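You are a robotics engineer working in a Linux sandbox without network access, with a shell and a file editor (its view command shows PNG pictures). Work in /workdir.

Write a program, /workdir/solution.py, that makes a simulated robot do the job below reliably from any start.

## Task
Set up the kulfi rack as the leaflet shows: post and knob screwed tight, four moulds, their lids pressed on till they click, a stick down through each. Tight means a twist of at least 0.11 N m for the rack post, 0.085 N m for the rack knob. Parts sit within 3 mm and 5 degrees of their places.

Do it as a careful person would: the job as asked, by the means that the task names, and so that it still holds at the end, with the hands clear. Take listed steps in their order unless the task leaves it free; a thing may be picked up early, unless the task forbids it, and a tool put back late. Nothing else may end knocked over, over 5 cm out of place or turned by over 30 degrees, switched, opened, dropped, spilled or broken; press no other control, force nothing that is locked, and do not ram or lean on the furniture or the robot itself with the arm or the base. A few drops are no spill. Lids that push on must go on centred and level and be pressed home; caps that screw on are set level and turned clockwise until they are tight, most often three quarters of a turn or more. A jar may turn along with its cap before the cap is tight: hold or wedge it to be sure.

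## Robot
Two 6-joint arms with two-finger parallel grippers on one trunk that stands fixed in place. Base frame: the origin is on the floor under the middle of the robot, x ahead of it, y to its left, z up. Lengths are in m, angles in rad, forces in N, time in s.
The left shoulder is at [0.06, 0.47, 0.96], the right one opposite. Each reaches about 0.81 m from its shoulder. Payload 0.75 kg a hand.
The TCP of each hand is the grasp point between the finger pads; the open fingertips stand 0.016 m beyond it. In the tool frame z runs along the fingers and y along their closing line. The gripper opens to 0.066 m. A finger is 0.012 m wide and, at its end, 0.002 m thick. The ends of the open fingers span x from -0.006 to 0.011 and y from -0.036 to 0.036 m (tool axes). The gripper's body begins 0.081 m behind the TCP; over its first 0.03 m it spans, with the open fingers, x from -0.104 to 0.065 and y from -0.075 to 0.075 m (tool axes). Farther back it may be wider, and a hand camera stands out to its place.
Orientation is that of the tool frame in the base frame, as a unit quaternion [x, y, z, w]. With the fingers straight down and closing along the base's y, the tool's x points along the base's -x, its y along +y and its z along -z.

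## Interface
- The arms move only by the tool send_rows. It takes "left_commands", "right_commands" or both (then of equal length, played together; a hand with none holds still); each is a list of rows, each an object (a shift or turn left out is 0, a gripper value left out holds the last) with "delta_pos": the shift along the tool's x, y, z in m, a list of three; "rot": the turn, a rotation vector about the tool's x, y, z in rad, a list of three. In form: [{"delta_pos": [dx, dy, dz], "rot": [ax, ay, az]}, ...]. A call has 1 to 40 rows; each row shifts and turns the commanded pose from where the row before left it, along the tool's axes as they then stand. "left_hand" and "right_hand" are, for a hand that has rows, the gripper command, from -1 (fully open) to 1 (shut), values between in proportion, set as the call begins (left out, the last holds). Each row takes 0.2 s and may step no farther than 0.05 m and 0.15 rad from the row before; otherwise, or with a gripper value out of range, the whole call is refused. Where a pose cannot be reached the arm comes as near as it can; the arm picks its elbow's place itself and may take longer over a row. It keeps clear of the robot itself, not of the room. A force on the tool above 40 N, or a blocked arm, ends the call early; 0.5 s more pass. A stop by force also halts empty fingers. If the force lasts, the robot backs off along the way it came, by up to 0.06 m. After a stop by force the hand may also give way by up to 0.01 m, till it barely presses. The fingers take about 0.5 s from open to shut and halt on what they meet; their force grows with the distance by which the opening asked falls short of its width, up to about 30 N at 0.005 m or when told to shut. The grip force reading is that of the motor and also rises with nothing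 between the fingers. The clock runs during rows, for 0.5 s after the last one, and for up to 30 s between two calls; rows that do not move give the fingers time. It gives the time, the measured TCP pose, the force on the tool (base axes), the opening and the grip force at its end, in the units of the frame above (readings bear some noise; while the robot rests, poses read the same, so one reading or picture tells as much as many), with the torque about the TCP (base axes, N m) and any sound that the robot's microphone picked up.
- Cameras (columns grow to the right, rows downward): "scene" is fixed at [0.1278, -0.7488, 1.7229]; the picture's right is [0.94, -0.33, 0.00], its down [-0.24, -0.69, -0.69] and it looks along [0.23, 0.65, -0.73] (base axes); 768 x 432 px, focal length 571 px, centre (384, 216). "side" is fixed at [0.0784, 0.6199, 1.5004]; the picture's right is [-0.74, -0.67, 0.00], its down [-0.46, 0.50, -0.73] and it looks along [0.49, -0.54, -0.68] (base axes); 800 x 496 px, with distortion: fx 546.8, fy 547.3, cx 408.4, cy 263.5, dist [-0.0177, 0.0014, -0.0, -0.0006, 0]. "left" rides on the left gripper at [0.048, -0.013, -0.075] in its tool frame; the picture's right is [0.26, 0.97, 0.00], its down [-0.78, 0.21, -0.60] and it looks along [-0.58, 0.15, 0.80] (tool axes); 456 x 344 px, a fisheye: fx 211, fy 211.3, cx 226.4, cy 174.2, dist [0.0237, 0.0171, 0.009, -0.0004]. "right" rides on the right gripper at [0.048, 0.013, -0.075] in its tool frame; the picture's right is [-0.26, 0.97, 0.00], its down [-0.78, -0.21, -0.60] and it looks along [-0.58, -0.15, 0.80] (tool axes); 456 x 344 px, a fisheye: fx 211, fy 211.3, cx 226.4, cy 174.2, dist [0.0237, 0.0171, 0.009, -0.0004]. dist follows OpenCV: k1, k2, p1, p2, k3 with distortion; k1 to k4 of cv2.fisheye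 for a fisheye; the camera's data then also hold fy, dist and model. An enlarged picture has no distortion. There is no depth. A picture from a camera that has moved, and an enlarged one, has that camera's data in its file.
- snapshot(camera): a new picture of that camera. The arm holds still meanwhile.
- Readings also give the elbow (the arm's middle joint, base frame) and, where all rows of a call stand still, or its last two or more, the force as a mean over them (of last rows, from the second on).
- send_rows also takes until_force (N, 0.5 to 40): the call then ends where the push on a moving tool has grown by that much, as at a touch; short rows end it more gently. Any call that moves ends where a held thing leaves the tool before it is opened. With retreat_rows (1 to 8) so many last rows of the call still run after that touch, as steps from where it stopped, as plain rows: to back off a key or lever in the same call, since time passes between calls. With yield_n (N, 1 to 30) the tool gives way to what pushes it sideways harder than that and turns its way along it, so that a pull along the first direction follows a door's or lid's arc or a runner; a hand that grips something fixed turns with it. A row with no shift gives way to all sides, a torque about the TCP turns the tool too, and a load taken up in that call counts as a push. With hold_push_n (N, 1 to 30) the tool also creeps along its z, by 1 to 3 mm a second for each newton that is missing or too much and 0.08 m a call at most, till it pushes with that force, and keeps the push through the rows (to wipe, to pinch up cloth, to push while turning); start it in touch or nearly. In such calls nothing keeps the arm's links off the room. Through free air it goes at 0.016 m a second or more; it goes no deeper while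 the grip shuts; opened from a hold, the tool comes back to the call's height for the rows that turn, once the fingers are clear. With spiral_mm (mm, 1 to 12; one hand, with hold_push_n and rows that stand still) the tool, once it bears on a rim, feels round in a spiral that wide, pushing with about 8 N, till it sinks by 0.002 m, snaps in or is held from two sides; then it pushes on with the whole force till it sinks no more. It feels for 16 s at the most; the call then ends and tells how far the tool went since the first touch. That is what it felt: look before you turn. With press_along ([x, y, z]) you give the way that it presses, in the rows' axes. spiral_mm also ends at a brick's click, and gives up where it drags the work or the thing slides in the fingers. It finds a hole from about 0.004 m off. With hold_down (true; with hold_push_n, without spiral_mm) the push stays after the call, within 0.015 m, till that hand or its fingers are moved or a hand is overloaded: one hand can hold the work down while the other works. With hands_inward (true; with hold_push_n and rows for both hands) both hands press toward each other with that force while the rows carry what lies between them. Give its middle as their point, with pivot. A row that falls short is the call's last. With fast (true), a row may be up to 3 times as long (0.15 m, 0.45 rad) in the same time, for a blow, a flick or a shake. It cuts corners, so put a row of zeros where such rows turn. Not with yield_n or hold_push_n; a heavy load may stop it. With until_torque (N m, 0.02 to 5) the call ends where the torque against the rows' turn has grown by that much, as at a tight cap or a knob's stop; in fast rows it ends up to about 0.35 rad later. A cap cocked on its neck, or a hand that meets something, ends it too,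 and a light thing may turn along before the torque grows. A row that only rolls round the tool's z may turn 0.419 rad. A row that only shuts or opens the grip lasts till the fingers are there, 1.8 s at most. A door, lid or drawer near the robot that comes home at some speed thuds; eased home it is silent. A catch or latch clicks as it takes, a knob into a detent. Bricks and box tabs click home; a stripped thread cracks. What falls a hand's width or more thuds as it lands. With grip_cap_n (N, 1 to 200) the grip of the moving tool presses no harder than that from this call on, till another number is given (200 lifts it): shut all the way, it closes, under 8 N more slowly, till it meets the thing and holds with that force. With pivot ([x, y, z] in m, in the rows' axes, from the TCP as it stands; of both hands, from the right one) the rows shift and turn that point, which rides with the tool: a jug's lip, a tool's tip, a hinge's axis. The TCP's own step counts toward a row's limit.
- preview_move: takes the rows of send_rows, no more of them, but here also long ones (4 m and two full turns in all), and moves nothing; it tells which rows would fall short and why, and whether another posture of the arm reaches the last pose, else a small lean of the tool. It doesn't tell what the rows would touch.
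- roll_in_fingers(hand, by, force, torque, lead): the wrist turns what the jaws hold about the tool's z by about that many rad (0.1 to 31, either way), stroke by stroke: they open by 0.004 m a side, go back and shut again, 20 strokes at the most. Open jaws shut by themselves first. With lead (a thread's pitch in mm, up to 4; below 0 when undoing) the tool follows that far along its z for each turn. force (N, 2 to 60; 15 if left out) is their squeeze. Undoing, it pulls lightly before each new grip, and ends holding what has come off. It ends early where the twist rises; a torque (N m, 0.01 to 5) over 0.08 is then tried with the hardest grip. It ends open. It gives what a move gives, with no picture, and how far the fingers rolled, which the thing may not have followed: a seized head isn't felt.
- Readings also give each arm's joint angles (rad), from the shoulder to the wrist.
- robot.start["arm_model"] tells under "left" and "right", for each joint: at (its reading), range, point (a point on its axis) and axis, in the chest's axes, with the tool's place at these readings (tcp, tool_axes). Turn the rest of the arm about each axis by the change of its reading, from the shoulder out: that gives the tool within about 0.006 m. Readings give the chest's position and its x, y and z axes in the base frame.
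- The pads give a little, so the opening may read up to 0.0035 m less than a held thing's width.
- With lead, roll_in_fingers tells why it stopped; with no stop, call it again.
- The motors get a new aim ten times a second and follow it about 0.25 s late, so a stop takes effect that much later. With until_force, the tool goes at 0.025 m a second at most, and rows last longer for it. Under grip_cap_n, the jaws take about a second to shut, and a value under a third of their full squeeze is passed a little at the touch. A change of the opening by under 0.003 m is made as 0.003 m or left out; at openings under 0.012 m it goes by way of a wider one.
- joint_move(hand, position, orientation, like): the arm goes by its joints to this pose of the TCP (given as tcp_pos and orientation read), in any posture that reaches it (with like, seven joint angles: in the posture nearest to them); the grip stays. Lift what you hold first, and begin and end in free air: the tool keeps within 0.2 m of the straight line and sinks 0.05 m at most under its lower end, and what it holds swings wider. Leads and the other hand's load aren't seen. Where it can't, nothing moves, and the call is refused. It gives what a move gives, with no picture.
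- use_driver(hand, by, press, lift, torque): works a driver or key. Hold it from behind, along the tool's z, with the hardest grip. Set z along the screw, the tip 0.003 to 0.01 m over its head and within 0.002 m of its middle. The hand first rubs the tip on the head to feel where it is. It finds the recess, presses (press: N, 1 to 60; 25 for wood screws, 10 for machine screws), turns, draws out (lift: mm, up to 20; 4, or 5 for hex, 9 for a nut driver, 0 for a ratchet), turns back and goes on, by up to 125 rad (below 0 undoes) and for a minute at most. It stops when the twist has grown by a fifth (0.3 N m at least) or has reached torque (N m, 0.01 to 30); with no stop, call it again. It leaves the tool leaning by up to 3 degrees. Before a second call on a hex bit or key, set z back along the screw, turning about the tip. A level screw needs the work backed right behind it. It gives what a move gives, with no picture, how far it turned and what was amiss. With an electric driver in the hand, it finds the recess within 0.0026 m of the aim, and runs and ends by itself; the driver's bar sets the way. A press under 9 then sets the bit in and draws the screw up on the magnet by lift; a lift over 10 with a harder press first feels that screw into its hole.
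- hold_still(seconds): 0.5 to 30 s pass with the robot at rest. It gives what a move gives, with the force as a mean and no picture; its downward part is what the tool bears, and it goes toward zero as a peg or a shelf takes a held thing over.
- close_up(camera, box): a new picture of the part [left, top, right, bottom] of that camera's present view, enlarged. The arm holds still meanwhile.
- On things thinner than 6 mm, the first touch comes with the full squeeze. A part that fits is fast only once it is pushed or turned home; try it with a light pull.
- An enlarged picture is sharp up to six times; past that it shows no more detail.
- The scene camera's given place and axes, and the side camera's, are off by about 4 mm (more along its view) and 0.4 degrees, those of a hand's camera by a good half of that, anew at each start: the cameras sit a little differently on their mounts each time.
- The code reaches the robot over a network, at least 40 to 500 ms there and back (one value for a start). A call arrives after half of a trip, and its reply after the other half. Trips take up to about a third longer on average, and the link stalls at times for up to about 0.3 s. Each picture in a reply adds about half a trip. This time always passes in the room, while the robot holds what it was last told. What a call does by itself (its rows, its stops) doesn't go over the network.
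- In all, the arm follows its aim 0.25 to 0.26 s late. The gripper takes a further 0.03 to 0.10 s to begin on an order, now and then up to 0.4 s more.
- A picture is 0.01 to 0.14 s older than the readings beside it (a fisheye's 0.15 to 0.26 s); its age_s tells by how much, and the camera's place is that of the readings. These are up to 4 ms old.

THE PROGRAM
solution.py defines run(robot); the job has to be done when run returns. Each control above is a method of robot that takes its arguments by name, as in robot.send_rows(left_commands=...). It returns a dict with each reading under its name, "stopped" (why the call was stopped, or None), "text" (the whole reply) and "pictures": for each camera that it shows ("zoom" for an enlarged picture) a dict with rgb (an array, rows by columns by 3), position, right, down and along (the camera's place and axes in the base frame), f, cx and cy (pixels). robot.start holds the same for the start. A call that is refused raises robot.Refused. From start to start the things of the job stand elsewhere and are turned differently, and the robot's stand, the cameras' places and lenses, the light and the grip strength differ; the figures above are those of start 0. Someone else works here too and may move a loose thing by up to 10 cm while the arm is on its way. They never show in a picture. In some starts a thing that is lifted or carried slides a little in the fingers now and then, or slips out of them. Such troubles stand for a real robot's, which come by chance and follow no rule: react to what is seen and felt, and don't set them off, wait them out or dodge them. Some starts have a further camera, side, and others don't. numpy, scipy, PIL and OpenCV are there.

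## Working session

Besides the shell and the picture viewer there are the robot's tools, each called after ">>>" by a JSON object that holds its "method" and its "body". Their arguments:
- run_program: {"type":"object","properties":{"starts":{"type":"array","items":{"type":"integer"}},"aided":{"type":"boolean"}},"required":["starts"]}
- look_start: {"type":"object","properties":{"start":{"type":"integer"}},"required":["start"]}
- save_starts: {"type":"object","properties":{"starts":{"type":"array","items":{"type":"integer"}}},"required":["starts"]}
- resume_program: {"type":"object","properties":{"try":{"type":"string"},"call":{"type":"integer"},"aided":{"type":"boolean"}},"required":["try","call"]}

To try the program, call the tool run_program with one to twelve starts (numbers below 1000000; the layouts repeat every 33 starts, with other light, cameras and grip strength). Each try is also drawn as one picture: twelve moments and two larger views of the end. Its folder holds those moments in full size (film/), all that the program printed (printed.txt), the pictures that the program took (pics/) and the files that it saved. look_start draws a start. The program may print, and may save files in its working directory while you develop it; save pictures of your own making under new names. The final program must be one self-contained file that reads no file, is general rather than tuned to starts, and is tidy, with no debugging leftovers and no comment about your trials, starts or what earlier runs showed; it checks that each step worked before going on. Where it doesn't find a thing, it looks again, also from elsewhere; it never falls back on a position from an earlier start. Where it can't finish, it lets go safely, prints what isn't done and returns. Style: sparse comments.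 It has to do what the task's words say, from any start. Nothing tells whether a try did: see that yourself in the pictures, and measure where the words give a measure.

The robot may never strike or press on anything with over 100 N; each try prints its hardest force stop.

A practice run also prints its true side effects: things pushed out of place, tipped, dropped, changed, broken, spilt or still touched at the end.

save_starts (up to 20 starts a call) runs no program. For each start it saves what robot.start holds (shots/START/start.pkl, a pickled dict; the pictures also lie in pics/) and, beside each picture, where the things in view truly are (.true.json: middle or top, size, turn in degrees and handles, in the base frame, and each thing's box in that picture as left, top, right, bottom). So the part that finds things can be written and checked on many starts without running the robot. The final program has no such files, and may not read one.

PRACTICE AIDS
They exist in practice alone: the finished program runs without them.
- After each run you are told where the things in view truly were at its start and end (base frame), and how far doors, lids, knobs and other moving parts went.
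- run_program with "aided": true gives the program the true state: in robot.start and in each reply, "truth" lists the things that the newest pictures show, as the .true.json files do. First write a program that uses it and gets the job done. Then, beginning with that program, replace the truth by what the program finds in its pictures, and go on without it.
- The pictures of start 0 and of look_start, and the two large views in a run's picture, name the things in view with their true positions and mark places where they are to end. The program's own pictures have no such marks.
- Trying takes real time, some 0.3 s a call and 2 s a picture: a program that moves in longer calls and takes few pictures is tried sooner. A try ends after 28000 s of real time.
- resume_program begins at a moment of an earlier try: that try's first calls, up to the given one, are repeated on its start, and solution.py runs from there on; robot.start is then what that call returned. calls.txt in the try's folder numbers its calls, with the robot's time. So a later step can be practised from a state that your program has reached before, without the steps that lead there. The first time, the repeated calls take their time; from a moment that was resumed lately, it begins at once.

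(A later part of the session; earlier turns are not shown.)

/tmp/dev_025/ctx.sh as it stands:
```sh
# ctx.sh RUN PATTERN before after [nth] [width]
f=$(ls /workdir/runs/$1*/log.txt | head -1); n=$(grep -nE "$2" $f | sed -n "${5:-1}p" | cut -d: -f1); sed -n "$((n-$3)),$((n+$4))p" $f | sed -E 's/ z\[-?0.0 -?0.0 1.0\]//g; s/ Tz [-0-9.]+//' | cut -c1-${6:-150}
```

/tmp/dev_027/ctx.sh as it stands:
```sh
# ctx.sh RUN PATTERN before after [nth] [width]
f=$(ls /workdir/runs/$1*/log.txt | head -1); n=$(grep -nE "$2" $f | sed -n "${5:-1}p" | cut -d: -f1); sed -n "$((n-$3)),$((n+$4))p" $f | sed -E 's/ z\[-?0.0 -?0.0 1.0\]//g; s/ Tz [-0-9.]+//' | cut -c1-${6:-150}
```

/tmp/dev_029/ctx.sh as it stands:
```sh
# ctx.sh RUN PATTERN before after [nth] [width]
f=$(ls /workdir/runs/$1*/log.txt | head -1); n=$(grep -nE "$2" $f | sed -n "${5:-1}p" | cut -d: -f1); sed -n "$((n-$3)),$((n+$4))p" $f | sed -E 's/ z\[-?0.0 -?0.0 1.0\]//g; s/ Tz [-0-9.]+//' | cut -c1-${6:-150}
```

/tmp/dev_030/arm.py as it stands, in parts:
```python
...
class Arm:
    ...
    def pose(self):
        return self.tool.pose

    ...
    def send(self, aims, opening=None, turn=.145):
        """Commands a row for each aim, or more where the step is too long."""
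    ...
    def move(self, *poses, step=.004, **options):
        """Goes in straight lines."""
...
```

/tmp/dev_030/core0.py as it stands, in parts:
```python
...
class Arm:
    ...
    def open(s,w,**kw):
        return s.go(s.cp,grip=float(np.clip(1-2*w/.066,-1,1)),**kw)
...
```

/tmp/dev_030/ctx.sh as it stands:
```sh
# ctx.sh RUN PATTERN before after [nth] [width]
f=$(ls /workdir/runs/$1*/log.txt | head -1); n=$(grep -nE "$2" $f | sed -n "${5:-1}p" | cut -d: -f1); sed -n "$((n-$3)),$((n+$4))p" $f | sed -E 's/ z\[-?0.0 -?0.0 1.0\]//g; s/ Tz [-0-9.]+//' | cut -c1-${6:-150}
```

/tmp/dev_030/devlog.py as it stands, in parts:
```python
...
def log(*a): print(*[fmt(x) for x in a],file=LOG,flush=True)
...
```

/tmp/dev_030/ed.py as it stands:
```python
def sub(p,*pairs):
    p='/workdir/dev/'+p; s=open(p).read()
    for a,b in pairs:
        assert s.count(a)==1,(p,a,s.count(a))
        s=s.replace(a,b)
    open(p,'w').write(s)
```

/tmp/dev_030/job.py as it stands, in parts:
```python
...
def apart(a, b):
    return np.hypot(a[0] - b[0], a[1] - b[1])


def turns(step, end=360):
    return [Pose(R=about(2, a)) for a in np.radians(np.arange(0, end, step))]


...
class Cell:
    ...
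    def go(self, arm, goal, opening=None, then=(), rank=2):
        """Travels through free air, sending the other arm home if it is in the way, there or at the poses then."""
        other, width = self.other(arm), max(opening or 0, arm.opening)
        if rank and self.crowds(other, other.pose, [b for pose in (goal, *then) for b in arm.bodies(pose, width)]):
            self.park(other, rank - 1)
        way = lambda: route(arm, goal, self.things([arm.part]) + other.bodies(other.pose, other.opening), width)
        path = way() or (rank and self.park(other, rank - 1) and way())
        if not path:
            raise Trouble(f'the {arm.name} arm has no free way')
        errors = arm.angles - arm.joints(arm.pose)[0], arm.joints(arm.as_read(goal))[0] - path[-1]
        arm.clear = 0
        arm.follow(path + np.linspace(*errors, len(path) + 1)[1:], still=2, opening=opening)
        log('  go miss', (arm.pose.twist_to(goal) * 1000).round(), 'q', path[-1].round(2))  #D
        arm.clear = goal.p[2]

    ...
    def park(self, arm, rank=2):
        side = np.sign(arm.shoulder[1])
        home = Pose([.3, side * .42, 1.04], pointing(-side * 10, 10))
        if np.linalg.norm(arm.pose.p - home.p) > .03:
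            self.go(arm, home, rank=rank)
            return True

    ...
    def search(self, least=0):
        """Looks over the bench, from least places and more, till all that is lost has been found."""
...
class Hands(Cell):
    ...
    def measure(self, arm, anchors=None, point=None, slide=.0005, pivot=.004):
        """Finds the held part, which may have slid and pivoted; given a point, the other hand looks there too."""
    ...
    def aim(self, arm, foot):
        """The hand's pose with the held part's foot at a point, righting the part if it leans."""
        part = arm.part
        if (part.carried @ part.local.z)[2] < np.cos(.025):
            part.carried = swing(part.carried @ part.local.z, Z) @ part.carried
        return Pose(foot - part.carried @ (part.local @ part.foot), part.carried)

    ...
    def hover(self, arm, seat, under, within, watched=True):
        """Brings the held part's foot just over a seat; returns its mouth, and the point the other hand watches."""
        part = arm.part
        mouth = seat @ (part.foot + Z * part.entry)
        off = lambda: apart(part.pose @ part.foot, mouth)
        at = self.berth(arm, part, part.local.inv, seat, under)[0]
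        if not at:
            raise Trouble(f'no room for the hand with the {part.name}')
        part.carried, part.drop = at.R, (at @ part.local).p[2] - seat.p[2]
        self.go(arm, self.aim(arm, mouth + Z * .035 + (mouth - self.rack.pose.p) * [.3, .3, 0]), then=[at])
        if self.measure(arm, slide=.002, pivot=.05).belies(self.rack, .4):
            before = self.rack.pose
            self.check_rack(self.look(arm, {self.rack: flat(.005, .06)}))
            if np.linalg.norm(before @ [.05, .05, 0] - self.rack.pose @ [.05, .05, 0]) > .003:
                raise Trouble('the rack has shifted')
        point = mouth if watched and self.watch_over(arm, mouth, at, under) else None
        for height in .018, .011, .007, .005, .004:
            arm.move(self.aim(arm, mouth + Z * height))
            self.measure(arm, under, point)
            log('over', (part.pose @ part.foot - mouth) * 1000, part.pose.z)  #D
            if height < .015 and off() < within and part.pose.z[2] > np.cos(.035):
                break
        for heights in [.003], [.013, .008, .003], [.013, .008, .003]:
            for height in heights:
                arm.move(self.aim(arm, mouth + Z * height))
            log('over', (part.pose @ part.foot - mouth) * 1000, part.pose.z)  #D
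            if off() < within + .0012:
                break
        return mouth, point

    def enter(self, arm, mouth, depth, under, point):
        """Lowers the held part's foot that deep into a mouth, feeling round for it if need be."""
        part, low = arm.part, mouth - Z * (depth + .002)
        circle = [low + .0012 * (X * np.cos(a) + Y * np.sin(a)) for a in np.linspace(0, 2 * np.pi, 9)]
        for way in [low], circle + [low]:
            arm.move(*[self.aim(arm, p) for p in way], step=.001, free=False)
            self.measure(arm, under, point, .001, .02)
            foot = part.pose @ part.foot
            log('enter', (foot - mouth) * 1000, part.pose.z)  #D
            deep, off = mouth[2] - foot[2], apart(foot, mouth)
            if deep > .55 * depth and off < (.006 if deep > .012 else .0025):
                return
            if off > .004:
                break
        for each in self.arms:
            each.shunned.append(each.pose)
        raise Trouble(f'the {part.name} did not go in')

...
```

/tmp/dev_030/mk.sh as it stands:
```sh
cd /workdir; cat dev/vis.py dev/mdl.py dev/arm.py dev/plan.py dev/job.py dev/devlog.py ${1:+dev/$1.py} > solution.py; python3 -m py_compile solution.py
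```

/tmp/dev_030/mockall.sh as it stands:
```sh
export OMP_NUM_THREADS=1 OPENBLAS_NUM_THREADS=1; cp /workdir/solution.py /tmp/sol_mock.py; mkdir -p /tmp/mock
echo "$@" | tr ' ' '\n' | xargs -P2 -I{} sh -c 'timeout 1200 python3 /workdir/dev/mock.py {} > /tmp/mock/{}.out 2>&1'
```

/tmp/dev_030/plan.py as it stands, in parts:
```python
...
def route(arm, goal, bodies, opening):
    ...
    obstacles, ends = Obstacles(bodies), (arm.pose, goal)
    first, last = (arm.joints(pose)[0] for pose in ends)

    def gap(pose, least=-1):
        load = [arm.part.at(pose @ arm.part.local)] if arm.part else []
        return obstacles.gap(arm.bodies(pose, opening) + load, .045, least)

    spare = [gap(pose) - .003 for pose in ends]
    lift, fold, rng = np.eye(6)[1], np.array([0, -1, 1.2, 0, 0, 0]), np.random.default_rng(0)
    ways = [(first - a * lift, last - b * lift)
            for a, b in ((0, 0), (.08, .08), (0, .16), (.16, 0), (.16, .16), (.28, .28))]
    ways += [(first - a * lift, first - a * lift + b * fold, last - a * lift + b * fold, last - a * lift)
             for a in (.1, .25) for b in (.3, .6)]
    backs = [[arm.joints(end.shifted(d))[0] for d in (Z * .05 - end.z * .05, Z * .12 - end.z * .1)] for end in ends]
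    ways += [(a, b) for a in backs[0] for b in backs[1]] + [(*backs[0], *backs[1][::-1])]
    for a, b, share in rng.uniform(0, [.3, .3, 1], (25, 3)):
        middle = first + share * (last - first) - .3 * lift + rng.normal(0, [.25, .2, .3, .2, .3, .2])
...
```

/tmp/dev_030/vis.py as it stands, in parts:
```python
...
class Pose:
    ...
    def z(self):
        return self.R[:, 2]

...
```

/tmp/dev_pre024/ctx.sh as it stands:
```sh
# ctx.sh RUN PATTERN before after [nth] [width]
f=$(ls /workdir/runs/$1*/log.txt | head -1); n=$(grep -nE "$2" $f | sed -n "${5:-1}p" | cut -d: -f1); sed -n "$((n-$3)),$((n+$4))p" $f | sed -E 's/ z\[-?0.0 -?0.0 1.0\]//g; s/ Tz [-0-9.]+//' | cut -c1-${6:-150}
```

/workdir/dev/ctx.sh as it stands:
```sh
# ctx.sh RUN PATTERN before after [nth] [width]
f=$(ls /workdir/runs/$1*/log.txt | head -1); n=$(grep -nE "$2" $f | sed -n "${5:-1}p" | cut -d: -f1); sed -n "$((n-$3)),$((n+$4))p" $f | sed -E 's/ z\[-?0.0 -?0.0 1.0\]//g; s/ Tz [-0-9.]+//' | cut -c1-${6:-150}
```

```bash
cd /workdir; for r in 027 029; do echo $r; grep -h TROUBLE runs/${r}_*/log.txt | cut -c1-60 | sort | uniq -c | sort -rn | head -14; done; for d in runs/027_* runs/029_*; do awk -v d=${d##*_} '/^plan/{k=$2} /^over/{o=$0} /^enter/{ if(k=="Lid") printf "%s %s | %s\n", d, o, $0; o="     2nd"} /did not go in/{if(k=="Lid")print "    FAIL"} /^snap/{print "    ",$0}' $d/log.txt; done | grep -B2 -A0 -E "FAIL|2nd" | cut -c1-150 | head -70
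```

```text
027
      8 TROUBLE the stick did not go in
      4 TROUBLE the lid did not go in
      3 TROUBLE the right arm was stopped
      3 TROUBLE the lid is not where it was
      2 TROUBLE a knob has moved
      1 TROUBLE the mould has left the fingers
      1 TROUBLE the knob is not where it was
      1 TROUBLE the fingers missed the stick
      1 TROUBLE the fingers missed the knob
029
     36 TROUBLE a mould is not to be found
     21 TROUBLE the mould has left the fingers
      9 TROUBLE the fingers missed the lid
      9 TROUBLE min() iterable argument is empty Traceback (most rec
      8 TROUBLE the lid has left the fingers
      7 TROUBLE the mould is not where it was
      4 TROUBLE no way to take a mould
      2 TROUBLE the stick did not go in
      2 TROUBLE the right arm did not arrive
      2 TROUBLE the lid did not go in
      1 TROUBLE the post did not go in
      1 TROUBLE the mould did not go in
      1 TROUBLE the lid has turned in the fingers
      1 TROUBLE a lid has moved
start1001 over [0.04 -1.62 6.23] [-0.023 0.003 1] | enter [-2.4 -0.48 -1.11] [-0.056 -0.068 0.996]
start1001      2nd | enter [-0.8 1.2 -8.9] [-0.007 -0.012 1]
--
     snap 32 [0.59 1.24 -1.85]
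start1001 over [1.4 0.16 3.75] [0.003 0.001 1] | enter [1.61 1.77 -1.01] [0.023 0.011 1]
start1001      2nd | enter [-0.6 0.8 -7] [0.068 0.072 0.995]
     snap 22 [0.452 0.679 0.133]
start1008 over [-1.53 -0.09 3.04] [0.004 -0.022 1] | enter [2.43 2.85 0.6] [-0.012 0.015 1]
start1008      2nd | enter [2.22 3.03 0.01] [-0.028 0.047 0.999]
    FAIL
--
     snap 32 [0.78 0.13 -1.45]
start1011 over [1.33 1.65 4] [0.001 -0.009 1] | enter [2.02 2.1 -4.97] [0.078 0.021 0.997]
start1011      2nd | enter [-0.5 -1.2 -7.3] [0.068 0.078 0.995]
     snap 22 [1.58 -0.2 -0.54]
start1011 over [-0.23 -0.11 2.33] [0.005 0.001 1] | enter [2.56 2.29 -1.65] [0.004 0.013 1]
start1011      2nd | enter [1.7 3.57 -2.39] [0.026 0.042 0.999]
    FAIL
--
     snap 22 [0.416 -0.261 -0.595]
start1012 over [0.82 -0.44 2.1] [0.002 0.004 1] | enter [0.93 1.54 -2.67] [0.007 0.038 0.999]
start1012      2nd | enter [0.1 -0.1 -8.8] [-0.002 0.004 1]
--
     snap 27 [1.19 0.24 0.34]
start1015 over [1.25 1.04 4.16] [-0.017 -0.009 1] | enter [2.81 2.35 0.43] [-0.001 0.011 1]
start1015      2nd | enter [4.07 3.78 0.39] [0.002 0.014 1]
    FAIL
--
     snap 32 [1.51 1.39 -1.4]
start995 over [-0.01 2.06 4.01] [0.002 -0.007 1] | enter [1.04 2.22 0.02] [0.038 0.029 0.999]
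start995      2nd | enter [2.75 2.07 1.44] [-0.003 -0.02 1]
    FAIL
--
     snap 22 [0.731 -0.102 0.633]
start1043 over [1.1 -1.2 2.87] [-0.011 -0.009 1] | enter [2.97 2.42 1.47] [-0.008 -0.021 1]
start1043      2nd | enter [3.36 3.21 1.34] [-0.016 -0.001 1]
    FAIL
start1043 over [-0.37 -0.38 2.68] [-0.018 0.003 1] | enter [1.87 3.05 -0.62] [-0.003 0.029 1]
start1043      2nd | enter [3.55 4.58 0.07] [0.014 0.013 1]
    FAIL
```

```bash
cd /workdir; cat > dev/ent.py <<'EOF'
import sys,glob,re,numpy as np
rows=[]
for f in sorted(sum([glob.glob(f'/workdir/runs/{g}*/log.txt') for g in sys.argv[1:]],[])):
    L=open(f).read().split('\n'); kind=None; over=None; hist=[]
    for i,l in enumerate(L):
        if l.startswith('plan'): kind=l.split()[1]
        if l.startswith(' . '):
            m=re.search(r'\d+ ([lr]) send.*?\[([-\d. e]+)\] lag',l)
            if m: arm=m[1]; p=np.array(m[2].split(),float)
        if l.startswith('over'): over=np.array(re.search(r'\[([^]]*)\]',l)[1].split(),float); hist.append(over[2])
        if l.startswith('enter'):
            e=np.array(re.search(r'\[([^]]*)\]',l)[1].split(),float)
            r=p[:2]-[60,470 if arm=='l' else -470]; r/=np.linalg.norm(r); B=np.array([r,[-r[1],r[0]]])
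            fail='did not go in' in L[i+1]
            if over is not None: rows.append([kind,arm,B@over[:2],over[2],B@e[:2],e[2],'FAIL' if fail else 'ok',hist[-2:]]); over=None; hist=[]
            else: rows[-1][6]='FAIL' if fail else '2nd'
for kind in 'Post','Knob','Lid','Stick':
    R=[r for r in rows if r[0]==kind]; ok=[r for r in R if r[6]=='ok']
    print(kind,len(R),'ok',len(ok),'over rad/tan mean',np.mean([r[2] for r in ok],0).round(2),'sd',np.std([r[2] for r in ok],0).round(2),'enter',np.mean([r[4] for r in ok],0).round(2),np.std([r[4] for r in ok],0).round(2))
    for lo,hi in (-9,-1),(-1,-.3),(-.3,.3),(.3,1),(1,9):
        Q=[r for r in R if lo<=r[2][0]<hi]; print('   rad',lo,hi,len(Q),'2nd',sum(r[6]=='2nd' for r in Q),'fail',sum(r[6]=='FAIL' for r in Q))
    for r in R:
        if r[6]!='ok': print('     ',r[1],r[2].round(1),np.round(r[7],1),'->',r[4].round(1),r[5],r[6])
EOF
python3 dev/ent.py 025 026 027 029
```

```text
Post 32 ok 30 over rad/tan mean [ 0.03 -0.19] sd [0.91 0.69] enter [0.22 0.06] [0.2  0.21]
   rad -9 -1 7 2nd 1 fail 0
   rad -1 -0.3 4 2nd 0 fail 1
   rad -0.3 0.3 8 2nd 0 fail 0
   rad 0.3 1 9 2nd 0 fail 0
   rad 1 9 4 2nd 0 fail 0
      l [-1.6  0.1] [9.3 3.1] -> [-0.9 -0.4] -0.972 2nd
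      r [-0.8  0.3] [1.6 2. ] -> [ 2.9 -2.1] 1.21 FAIL
Knob 31 ok 28 over rad/tan mean [ 0.22 -0.04] sd [0.62 0.61] enter [ 0.01 -0.2 ] [0.21 0.24]
   rad -9 -1 1 2nd 0 fail 0
   rad -1 -0.3 5 2nd 2 fail 0
   rad -0.3 0.3 13 2nd 0 fail 0
   rad 0.3 1 9 2nd 0 fail 0
   rad 1 9 3 2nd 1 fail 0
      l [-0.4  1.6] [6.7 2.2] -> [-0.4  0.1] 0.879 2nd
      l [1.3 0.6] [1.1 1.4] -> [-0.5 -0.4] -0.642 2nd
      l [-0.4 -0.7] [4.8 5.6] -> [ 0.3 -0.8] -0.517 2nd
Lid 112 ok 100 over rad/tan mean [ 0.21 -0.12] sd [0.75 0.68] enter [ 0.29 -0.18] [1.04 0.74]
   rad -9 -1 9 2nd 0 fail 2
   rad -1 -0.3 17 2nd 0 fail 1
   rad -0.3 0.3 32 2nd 1 fail 2
   rad 0.3 1 35 2nd 1 fail 0
   rad 1 9 19 2nd 3 fail 2
      r [-1.  -0.4] [ 0.3 -0.6] -> [-0.7  0.7] -1.001 FAIL
      r [ 0.5 -1.6] [5.7 3.6] -> [-2.7  0.4] -6.71 2nd
      l [ 1.4 -0.8] [9.8 6.2] -> [-0.9 -2.3] -1.11 2nd
      r [ 1. -1.] [8.2 3.8] -> [ 2.4 -0.1] -1.01 2nd
      r [-1.2  1. ] [2. 3.] -> [3.7 0.4] 0.6 FAIL
      r [ 2.1 -0.1] [7.2 4. ] -> [ 2.9 -0.4] -4.97 2nd
      r [-0.2  0.1] [4.  2.3] -> [ 3.4 -0.2] -1.65 FAIL
      r [ 0.2 -0.9] [3.  2.1] -> [1.8 0.4] -2.67 2nd
      r [ 1.6 -0.1] [3.6 4.2] -> [ 3.7 -0.3] 0.43 FAIL
      r [1.8 1.1] [5.9 4. ] -> [2.4 0.3] 0.02 FAIL
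      r [-0.2 -1.6] [-1.3  2.9] -> [ 3.8 -0.6] 1.47 FAIL
      r [-0.5  0.1] [3.7 2.7] -> [3.6 0.2] -0.62 FAIL
Stick 112 ok 94 over rad/tan mean [0.13 0.1 ] sd [0.91 0.78] enter [0.23 0.19] [0.61 0.55]
   rad -9 -1 13 2nd 0 fail 2
   rad -1 -0.3 29 2nd 0 fail 5
   rad -0.3 0.3 20 2nd 0 fail 3
   rad 0.3 1 28 2nd 0 fail 3
   rad 1 9 22 2nd 1 fail 4
      r [0.5 0.7] [3.6 2.5] -> [ 2.4 -0.1] -0.56 FAIL
      r [-0.5 -0.1] [11.3  5.7] -> [-1.1 -5.5] -14.5 FAIL
      r [-0.4 -0.5] [9.7 4.2] -> [ 0.1 -4.2] -12.6 FAIL
      r [3.2 2.3] [10.8 10.4] -> [1.7 3.7] 0.79 FAIL
      r [-0.8 -1.8] [4.6 4.7] -> [ 1.6 -0. ] -3.02 FAIL
      r [-0.9 -1.7] [6.3 5.5] -> [ 1.8 -1.4] -4.87 FAIL
      r [ 0.3 -0.1] [5.6 4.4] -> [-0.4 -0. ] 0.771 FAIL
      r [ 2.2 -0.7] [2.7 1.6] -> [ 3.8 -0.6] -1.67 FAIL
      r [-0.1 -0.6] [6.9 0.9] -> [3.8 1.1] -0.56 FAIL
      r [-1.2  0.1] [-3.8 -1.1] -> [ 2.3 -2.9] -14.0 FAIL
      r [ 2.3 -0.4] [3.9 4.8] -> [6.2 3.3] -10.4 FAIL
      r [0.1 0.1] [4.4 4.7] -> [4.5 2.8] -14.1 FAIL
      r [1.6 0.3] [3.5 2.9] -> [ 5.2 -0. ] -0.14 FAIL
      r [-0.2 -1.6] [5.2 4.2] -> [1.1 3.4] -12.1 FAIL
      r [-0.4 -0.8] [5.  6.7] -> [7.6 1.3] 1.89 FAIL
      r [ 1.5 -0.2] [11.2  3.5] -> [1.2 2.2] -16.4 2nd
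      r [-1.2  0.1] [3.3 3.8] -> [4.6 1.1] 0.16 FAIL
      r [ 0.6 -0.3] [0.9 2.3] -> [4.4 5.4] 0.09 FAIL
```

```bash
cd /workdir; cat >> dev/ent.py <<'EOF'
print()
for arm in 'lr':
  for lo,hi in (-99,-4),(-4,-2.5),(-2.5,-1.2),(-1.2,0),(0,99):
    Q=[r for r in rows if r[1]==arm and len(r[7])==2 and lo<=r[7][1]-r[7][0]<hi]
    print(arm,'dz',lo,hi,len(Q),'2nd',sum(r[6]=='2nd' for r in Q),'fail',sum(r[6]=='FAIL' for r in Q))
EOF
python3 dev/ent.py 025 026 027 029 | tail -10; sh dev/ctx.sh 029_start1043 "lid did not go in" 34 0 2 150 | grep -v "^pic"; sh dev/ctx.sh 027_start1011 "lid did not go in" 30 0 1 150 | grep -v "^pic"
```

```text
l dz -99 -4 22 2nd 2 fail 0
l dz -4 -2.5 5 2nd 1 fail 0
l dz -2.5 -1.2 5 2nd 0 fail 0
l dz -1.2 0 7 2nd 0 fail 0
l dz 0 99 9 2nd 2 fail 0
r dz -99 -4 69 2nd 2 fail 3
r dz -4 -2.5 25 2nd 1 fail 0
r dz -2.5 -1.2 48 2nd 1 fail 3
r dz -1.2 0 56 2nd 1 fail 8
r dz 0 99 41 2nd 0 fail 11
 . 846 l send 9 open 0.066 [362.8 -1.3 944.8] lag [-1 3 -6] F [0 0 3] op 66 0
  go miss [-3 0 0 -4 0 0] q [-0.75 0.73 1.23 -0.97 1.03 1.65]
 . 849 r send 7 [314.9 -103.8 900] lag [-6 -8 -12] F [-5 -10 3] op 13.9 28
over [-0.4 -0.8 15.6] [-0.017 -0.003 1]
 . 852 r send 3 [316 -101.8 895.1] lag [-6 -7 -12] F [-4 -8 2] op 13.9 27
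over [0.6 1.1 10.5] [-0.02 -0.004 1]
 . 855 r send 2 [317.2 -100 893.1] lag [-4 -2 -7] F [0 4 4] op 13.9 27
over [2.2 3 8.5] [-0.024 -0.012 1]
 . 857 r send 3 [316.4 -100.8 890.5] lag [-4 -2 -7] F [-1 1 4] op 13.9 27
over [1.06 1.9 5.6] [-0.016 -0.014 1]
 . 860 r send 2 [316.5 -102.3 888.1] lag [-3 -3 -8] F [1 1 3] op 13.9 27
over [0.99 0.63 3.71] [-0.019 -0.006 1]
 . 862 r send 2 [315.6 -102.7 886.7] lag [-4 -5 -9] F [-2 -4 2] op 13.9 27
over [-0.37 -0.38 2.68] [-0.018 0.003 1]
 . 866 r send 12 [317.6 -99.2 883.8] lag [-3 -2 -1] F [-2 -1 11] op 13.9 27
enter [1.87 3.05 -0.62] [-0.003 0.029 1]
 . 872 r send 20 [319.4 -98.8 884] lag [-1 0 -1] F [2 -1 8] op 13.9 27
enter [3.55 4.58 0.07] [0.014 0.013 1]
TROUBLE the lid did not go in
watch left 2.06 False
 . 877 l send 23 open 0.066 [252.6 -108.1 916.2] lag [3 6 -7] F [-1 15 4] op 65.4 0
  go miss [-2 -2 -3 -1 -6 -4] q [-1.53 0.98 1.05 1.3 1.08 -1.88]
 . 880 r send 7 [370.4 -150.1 902.9] lag [-5 -1 -11] F [-5 -4 2] op 13.9 28
over [-0.9 5.3 15] [-0.011 -0.02 1]
 . 882 r send 3 [371.5 -151.7 900.7] lag [-3 3 -7] F [3 2 5] op 13.9 28
over [-0.2 4.3 12.3] [-0.017 -0.021 1]
 . 884 r send 3 [372 -152.1 896.6] lag [-2 3 -6] F [2 2 5] op 13.9 28
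over [0.5 3.5 7.9] [-0.018 -0.023 1]
 . 885 r send 2 [371.8 -155.2 893.1] lag [-4 -1 -11] F [-11 -8 -1] op 13.9 28
over [-0.72 -0.23 3.96] [0.004 0.004 1]
 . 887 r send 2 [371.7 -153.8 892.1] lag [-5 -1 -11] F [-10 -5 -2] op 13.9 28
over [-0.23 -0.11 2.33] [0.005 0.001 1]
 . 890 r send 12 [374.7 -152.3 887.7] lag [0 2 -2] F [4 0 10] op 13.9 28
enter [2.56 2.29 -1.65] [0.004 0.013 1]
 . 895 r send 18 [374.5 -150.7 887] lag [1 2 -3] F [-4 -4 6] op 13.9 28
enter [1.7 3.57 -2.39] [0.026 0.042 0.999]
TROUBLE the lid did not go in
```

```bash
cd /workdir; cat > /tmp/e4.py <<'EOF'
exec(open('/workdir/dev/ed.py').read())
sub('job.py',
('''        path = way() or (rank and self.park(other, rank - 1) and way())
        if not path:
''','''        path = way() or (rank and self.park(other, rank - 1) and way()) or (rank and self.park(arm, 0) and way())
        if not path:
            arm.shunned.append(goal)
'''),
('''        for height in .018, .011, .007, .005, .004:
            arm.move(self.aim(arm, mouth + Z * height))
            self.measure(arm, under, point)
            log('over', (part.pose @ part.foot - mouth) * 1000, part.pose.z)  #D
            if height < .015 and off() < within and part.pose.z[2] > np.cos(.035):
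                break
        for heights in [.003], [.013, .008, .003], [.013, .008, .003]:
            for height in heights:
                arm.move(self.aim(arm, mouth + Z * height))
            log('over', (part.pose @ part.foot - mouth) * 1000, part.pose.z)  #D
            if off() < within + .0012:
                break
        return mouth, point
''','''        for height in .018, .012, .008, .005:
            if above() > height + .001 or height > .01:
                arm.move(self.aim(arm, mouth + Z * height))
                self.measure(arm, under, point)
                log('over', (part.pose @ part.foot - mouth) * 1000, part.pose.z)  #D
            if height < .015 and off() < within and part.pose.z[2] > np.cos(.035):
                break
        for heights in [.003] * int(above() > .005), [.013, .008, .003], [.013, .008, .003]:
            for height in heights:
                arm.move(self.aim(arm, mouth + Z * height))
                log('over', (part.pose @ part.foot - mouth) * 1000, part.pose.z)  #D
            if off() < within + .0012:
                break
        return mouth, point
'''),
('''        off = lambda: apart(part.pose @ part.foot, mouth)
        at = self.berth''','''        off, above = lambda: apart(part.pose @ part.foot, mouth), lambda: (part.pose @ part.foot - mouth)[2]
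        at = self.berth'''),
('''        """Lowers the held part's foot that deep into a mouth, feeling round for it if need be."""
        part, low = arm.part, mouth - Z * (depth + .002)
        circle = [low + .0012 * (X * np.cos(a) + Y * np.sin(a)) for a in np.linspace(0, 2 * np.pi, 9)]
        for way in [low], circle + [low]:
            arm.move(*[self.aim(arm, p) for p in way], step=.001, free=False)
            self.measure(arm, under, point, .001, .02)
            foot = part.pose @ part.foot
            log('enter', (foot - mouth) * 1000, part.pose.z)  #D
            deep, off = mouth[2] - foot[2], apart(foot, mouth)
            if deep > .55 * depth and off < (.006 if deep > .012 else .0025):
                return
''','''        """Lowers the held part's foot that deep into a mouth, bit by bit, feeling round for it if need be."""
        part, full = arm.part, depth + .002
        sunk = lambda: (mouth - part.pose @ part.foot)[2]
        for shifts in [], [.0012 * turn.R[0] for turn in turns(45, 361)]:
            for push in .005, .004, .005, .007:
                low = full if sunk() > .003 else min(sunk() + push, full)
                arm.move(*[self.aim(arm, mouth - Z * low + shift) for shift in shifts + [0]], step=.001, free=False)
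                log('  dip', low * 1000, (part.pose @ part.foot - mouth) * 1000)  #D
                shifts = []
                if low == full and sunk() > .55 * depth:
                    break
            self.measure(arm, under, point, .001, .02)
            log('enter', (part.pose @ part.foot - mouth) * 1000, part.pose.z)  #D
            off = apart(part.pose @ part.foot, mouth)
            if sunk() > .55 * depth and off < (.006 if sunk() > .012 else .0025):
                return
'''))
sub('plan.py',
('np.random.default_rng(0)','np.random.default_rng(len(arm.shunned))'))
EOF
python3 /tmp/e4.py; sh dev/mk.sh; sh dev/mockall.sh 8 17; tail -n 6 /tmp/mock/8.out /tmp/mock/17.out; grep -B4 -A1 "^enter" /tmp/mock/8/log.txt | grep -E "dip|enter|over" | head -30
```

```text
==> /tmp/mock/8.out <==
post: tight at 0.25 N m
knob: tight at 0.25 N m
The kulfi rack is set up.
MOCK 8 placed 14 t 1118 cpu 71 pics 198 hits 0

==> /tmp/mock/17.out <==
post: tight at 0.25 N m
knob: tight at 0.25 N m
stick 2: the stick did not go in
stick 2: the stick does not sit right
The kulfi rack is set up.
MOCK 17 placed 14 t 1226 cpu 84 pics 226 hits 2
  dip 5.8 [-0.18 -0.02 -3.94]
enter [-0.2 0.11 -4.03] [0.003 0.004 1]
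  dip 4.6 [0.07 -0.04 -2.86]
enter [-0.07 -0.17 -3.55] [0.006 -0.015 1]
  dip 8 [0.2 0.4 -7.8]
enter [0.2 0.4 -7.7] [0.004 -0.001 1]
  dip 8 [0 0 -7.9]
enter [0 0.2 -8] [-0.011 0.01 1]
  dip 8 [0 0.5 -7.9]
enter [0.2 0.6 -7.7] [-0.002 -0.003 1]
  dip 8 [0.6 -0.2 -8.2]
enter [0.8 -0.4 -8.4] [-0.007 0.009 1]
  dip 14 [0.1 -0.2 -14]
enter [-0.1 -0.9 -14.7] [-0.005 0.015 1]
  dip 14 [0.1 0 -14]
enter [-0.1 -0.7 -14.7] [0 0.001 1]
  dip 14 [0 0.1 -13.9]
enter [-0.2 -0.1 -14.2] [0.002 -0.003 1]
  dip 14 [0.1 0 -13.9]
enter [0 0 -14.4] [0.002 0.002 1]
```

```bash
cd /workdir; cp -r dev /tmp/dev_031; grep -c "#D" solution.py
```

```text
39
```

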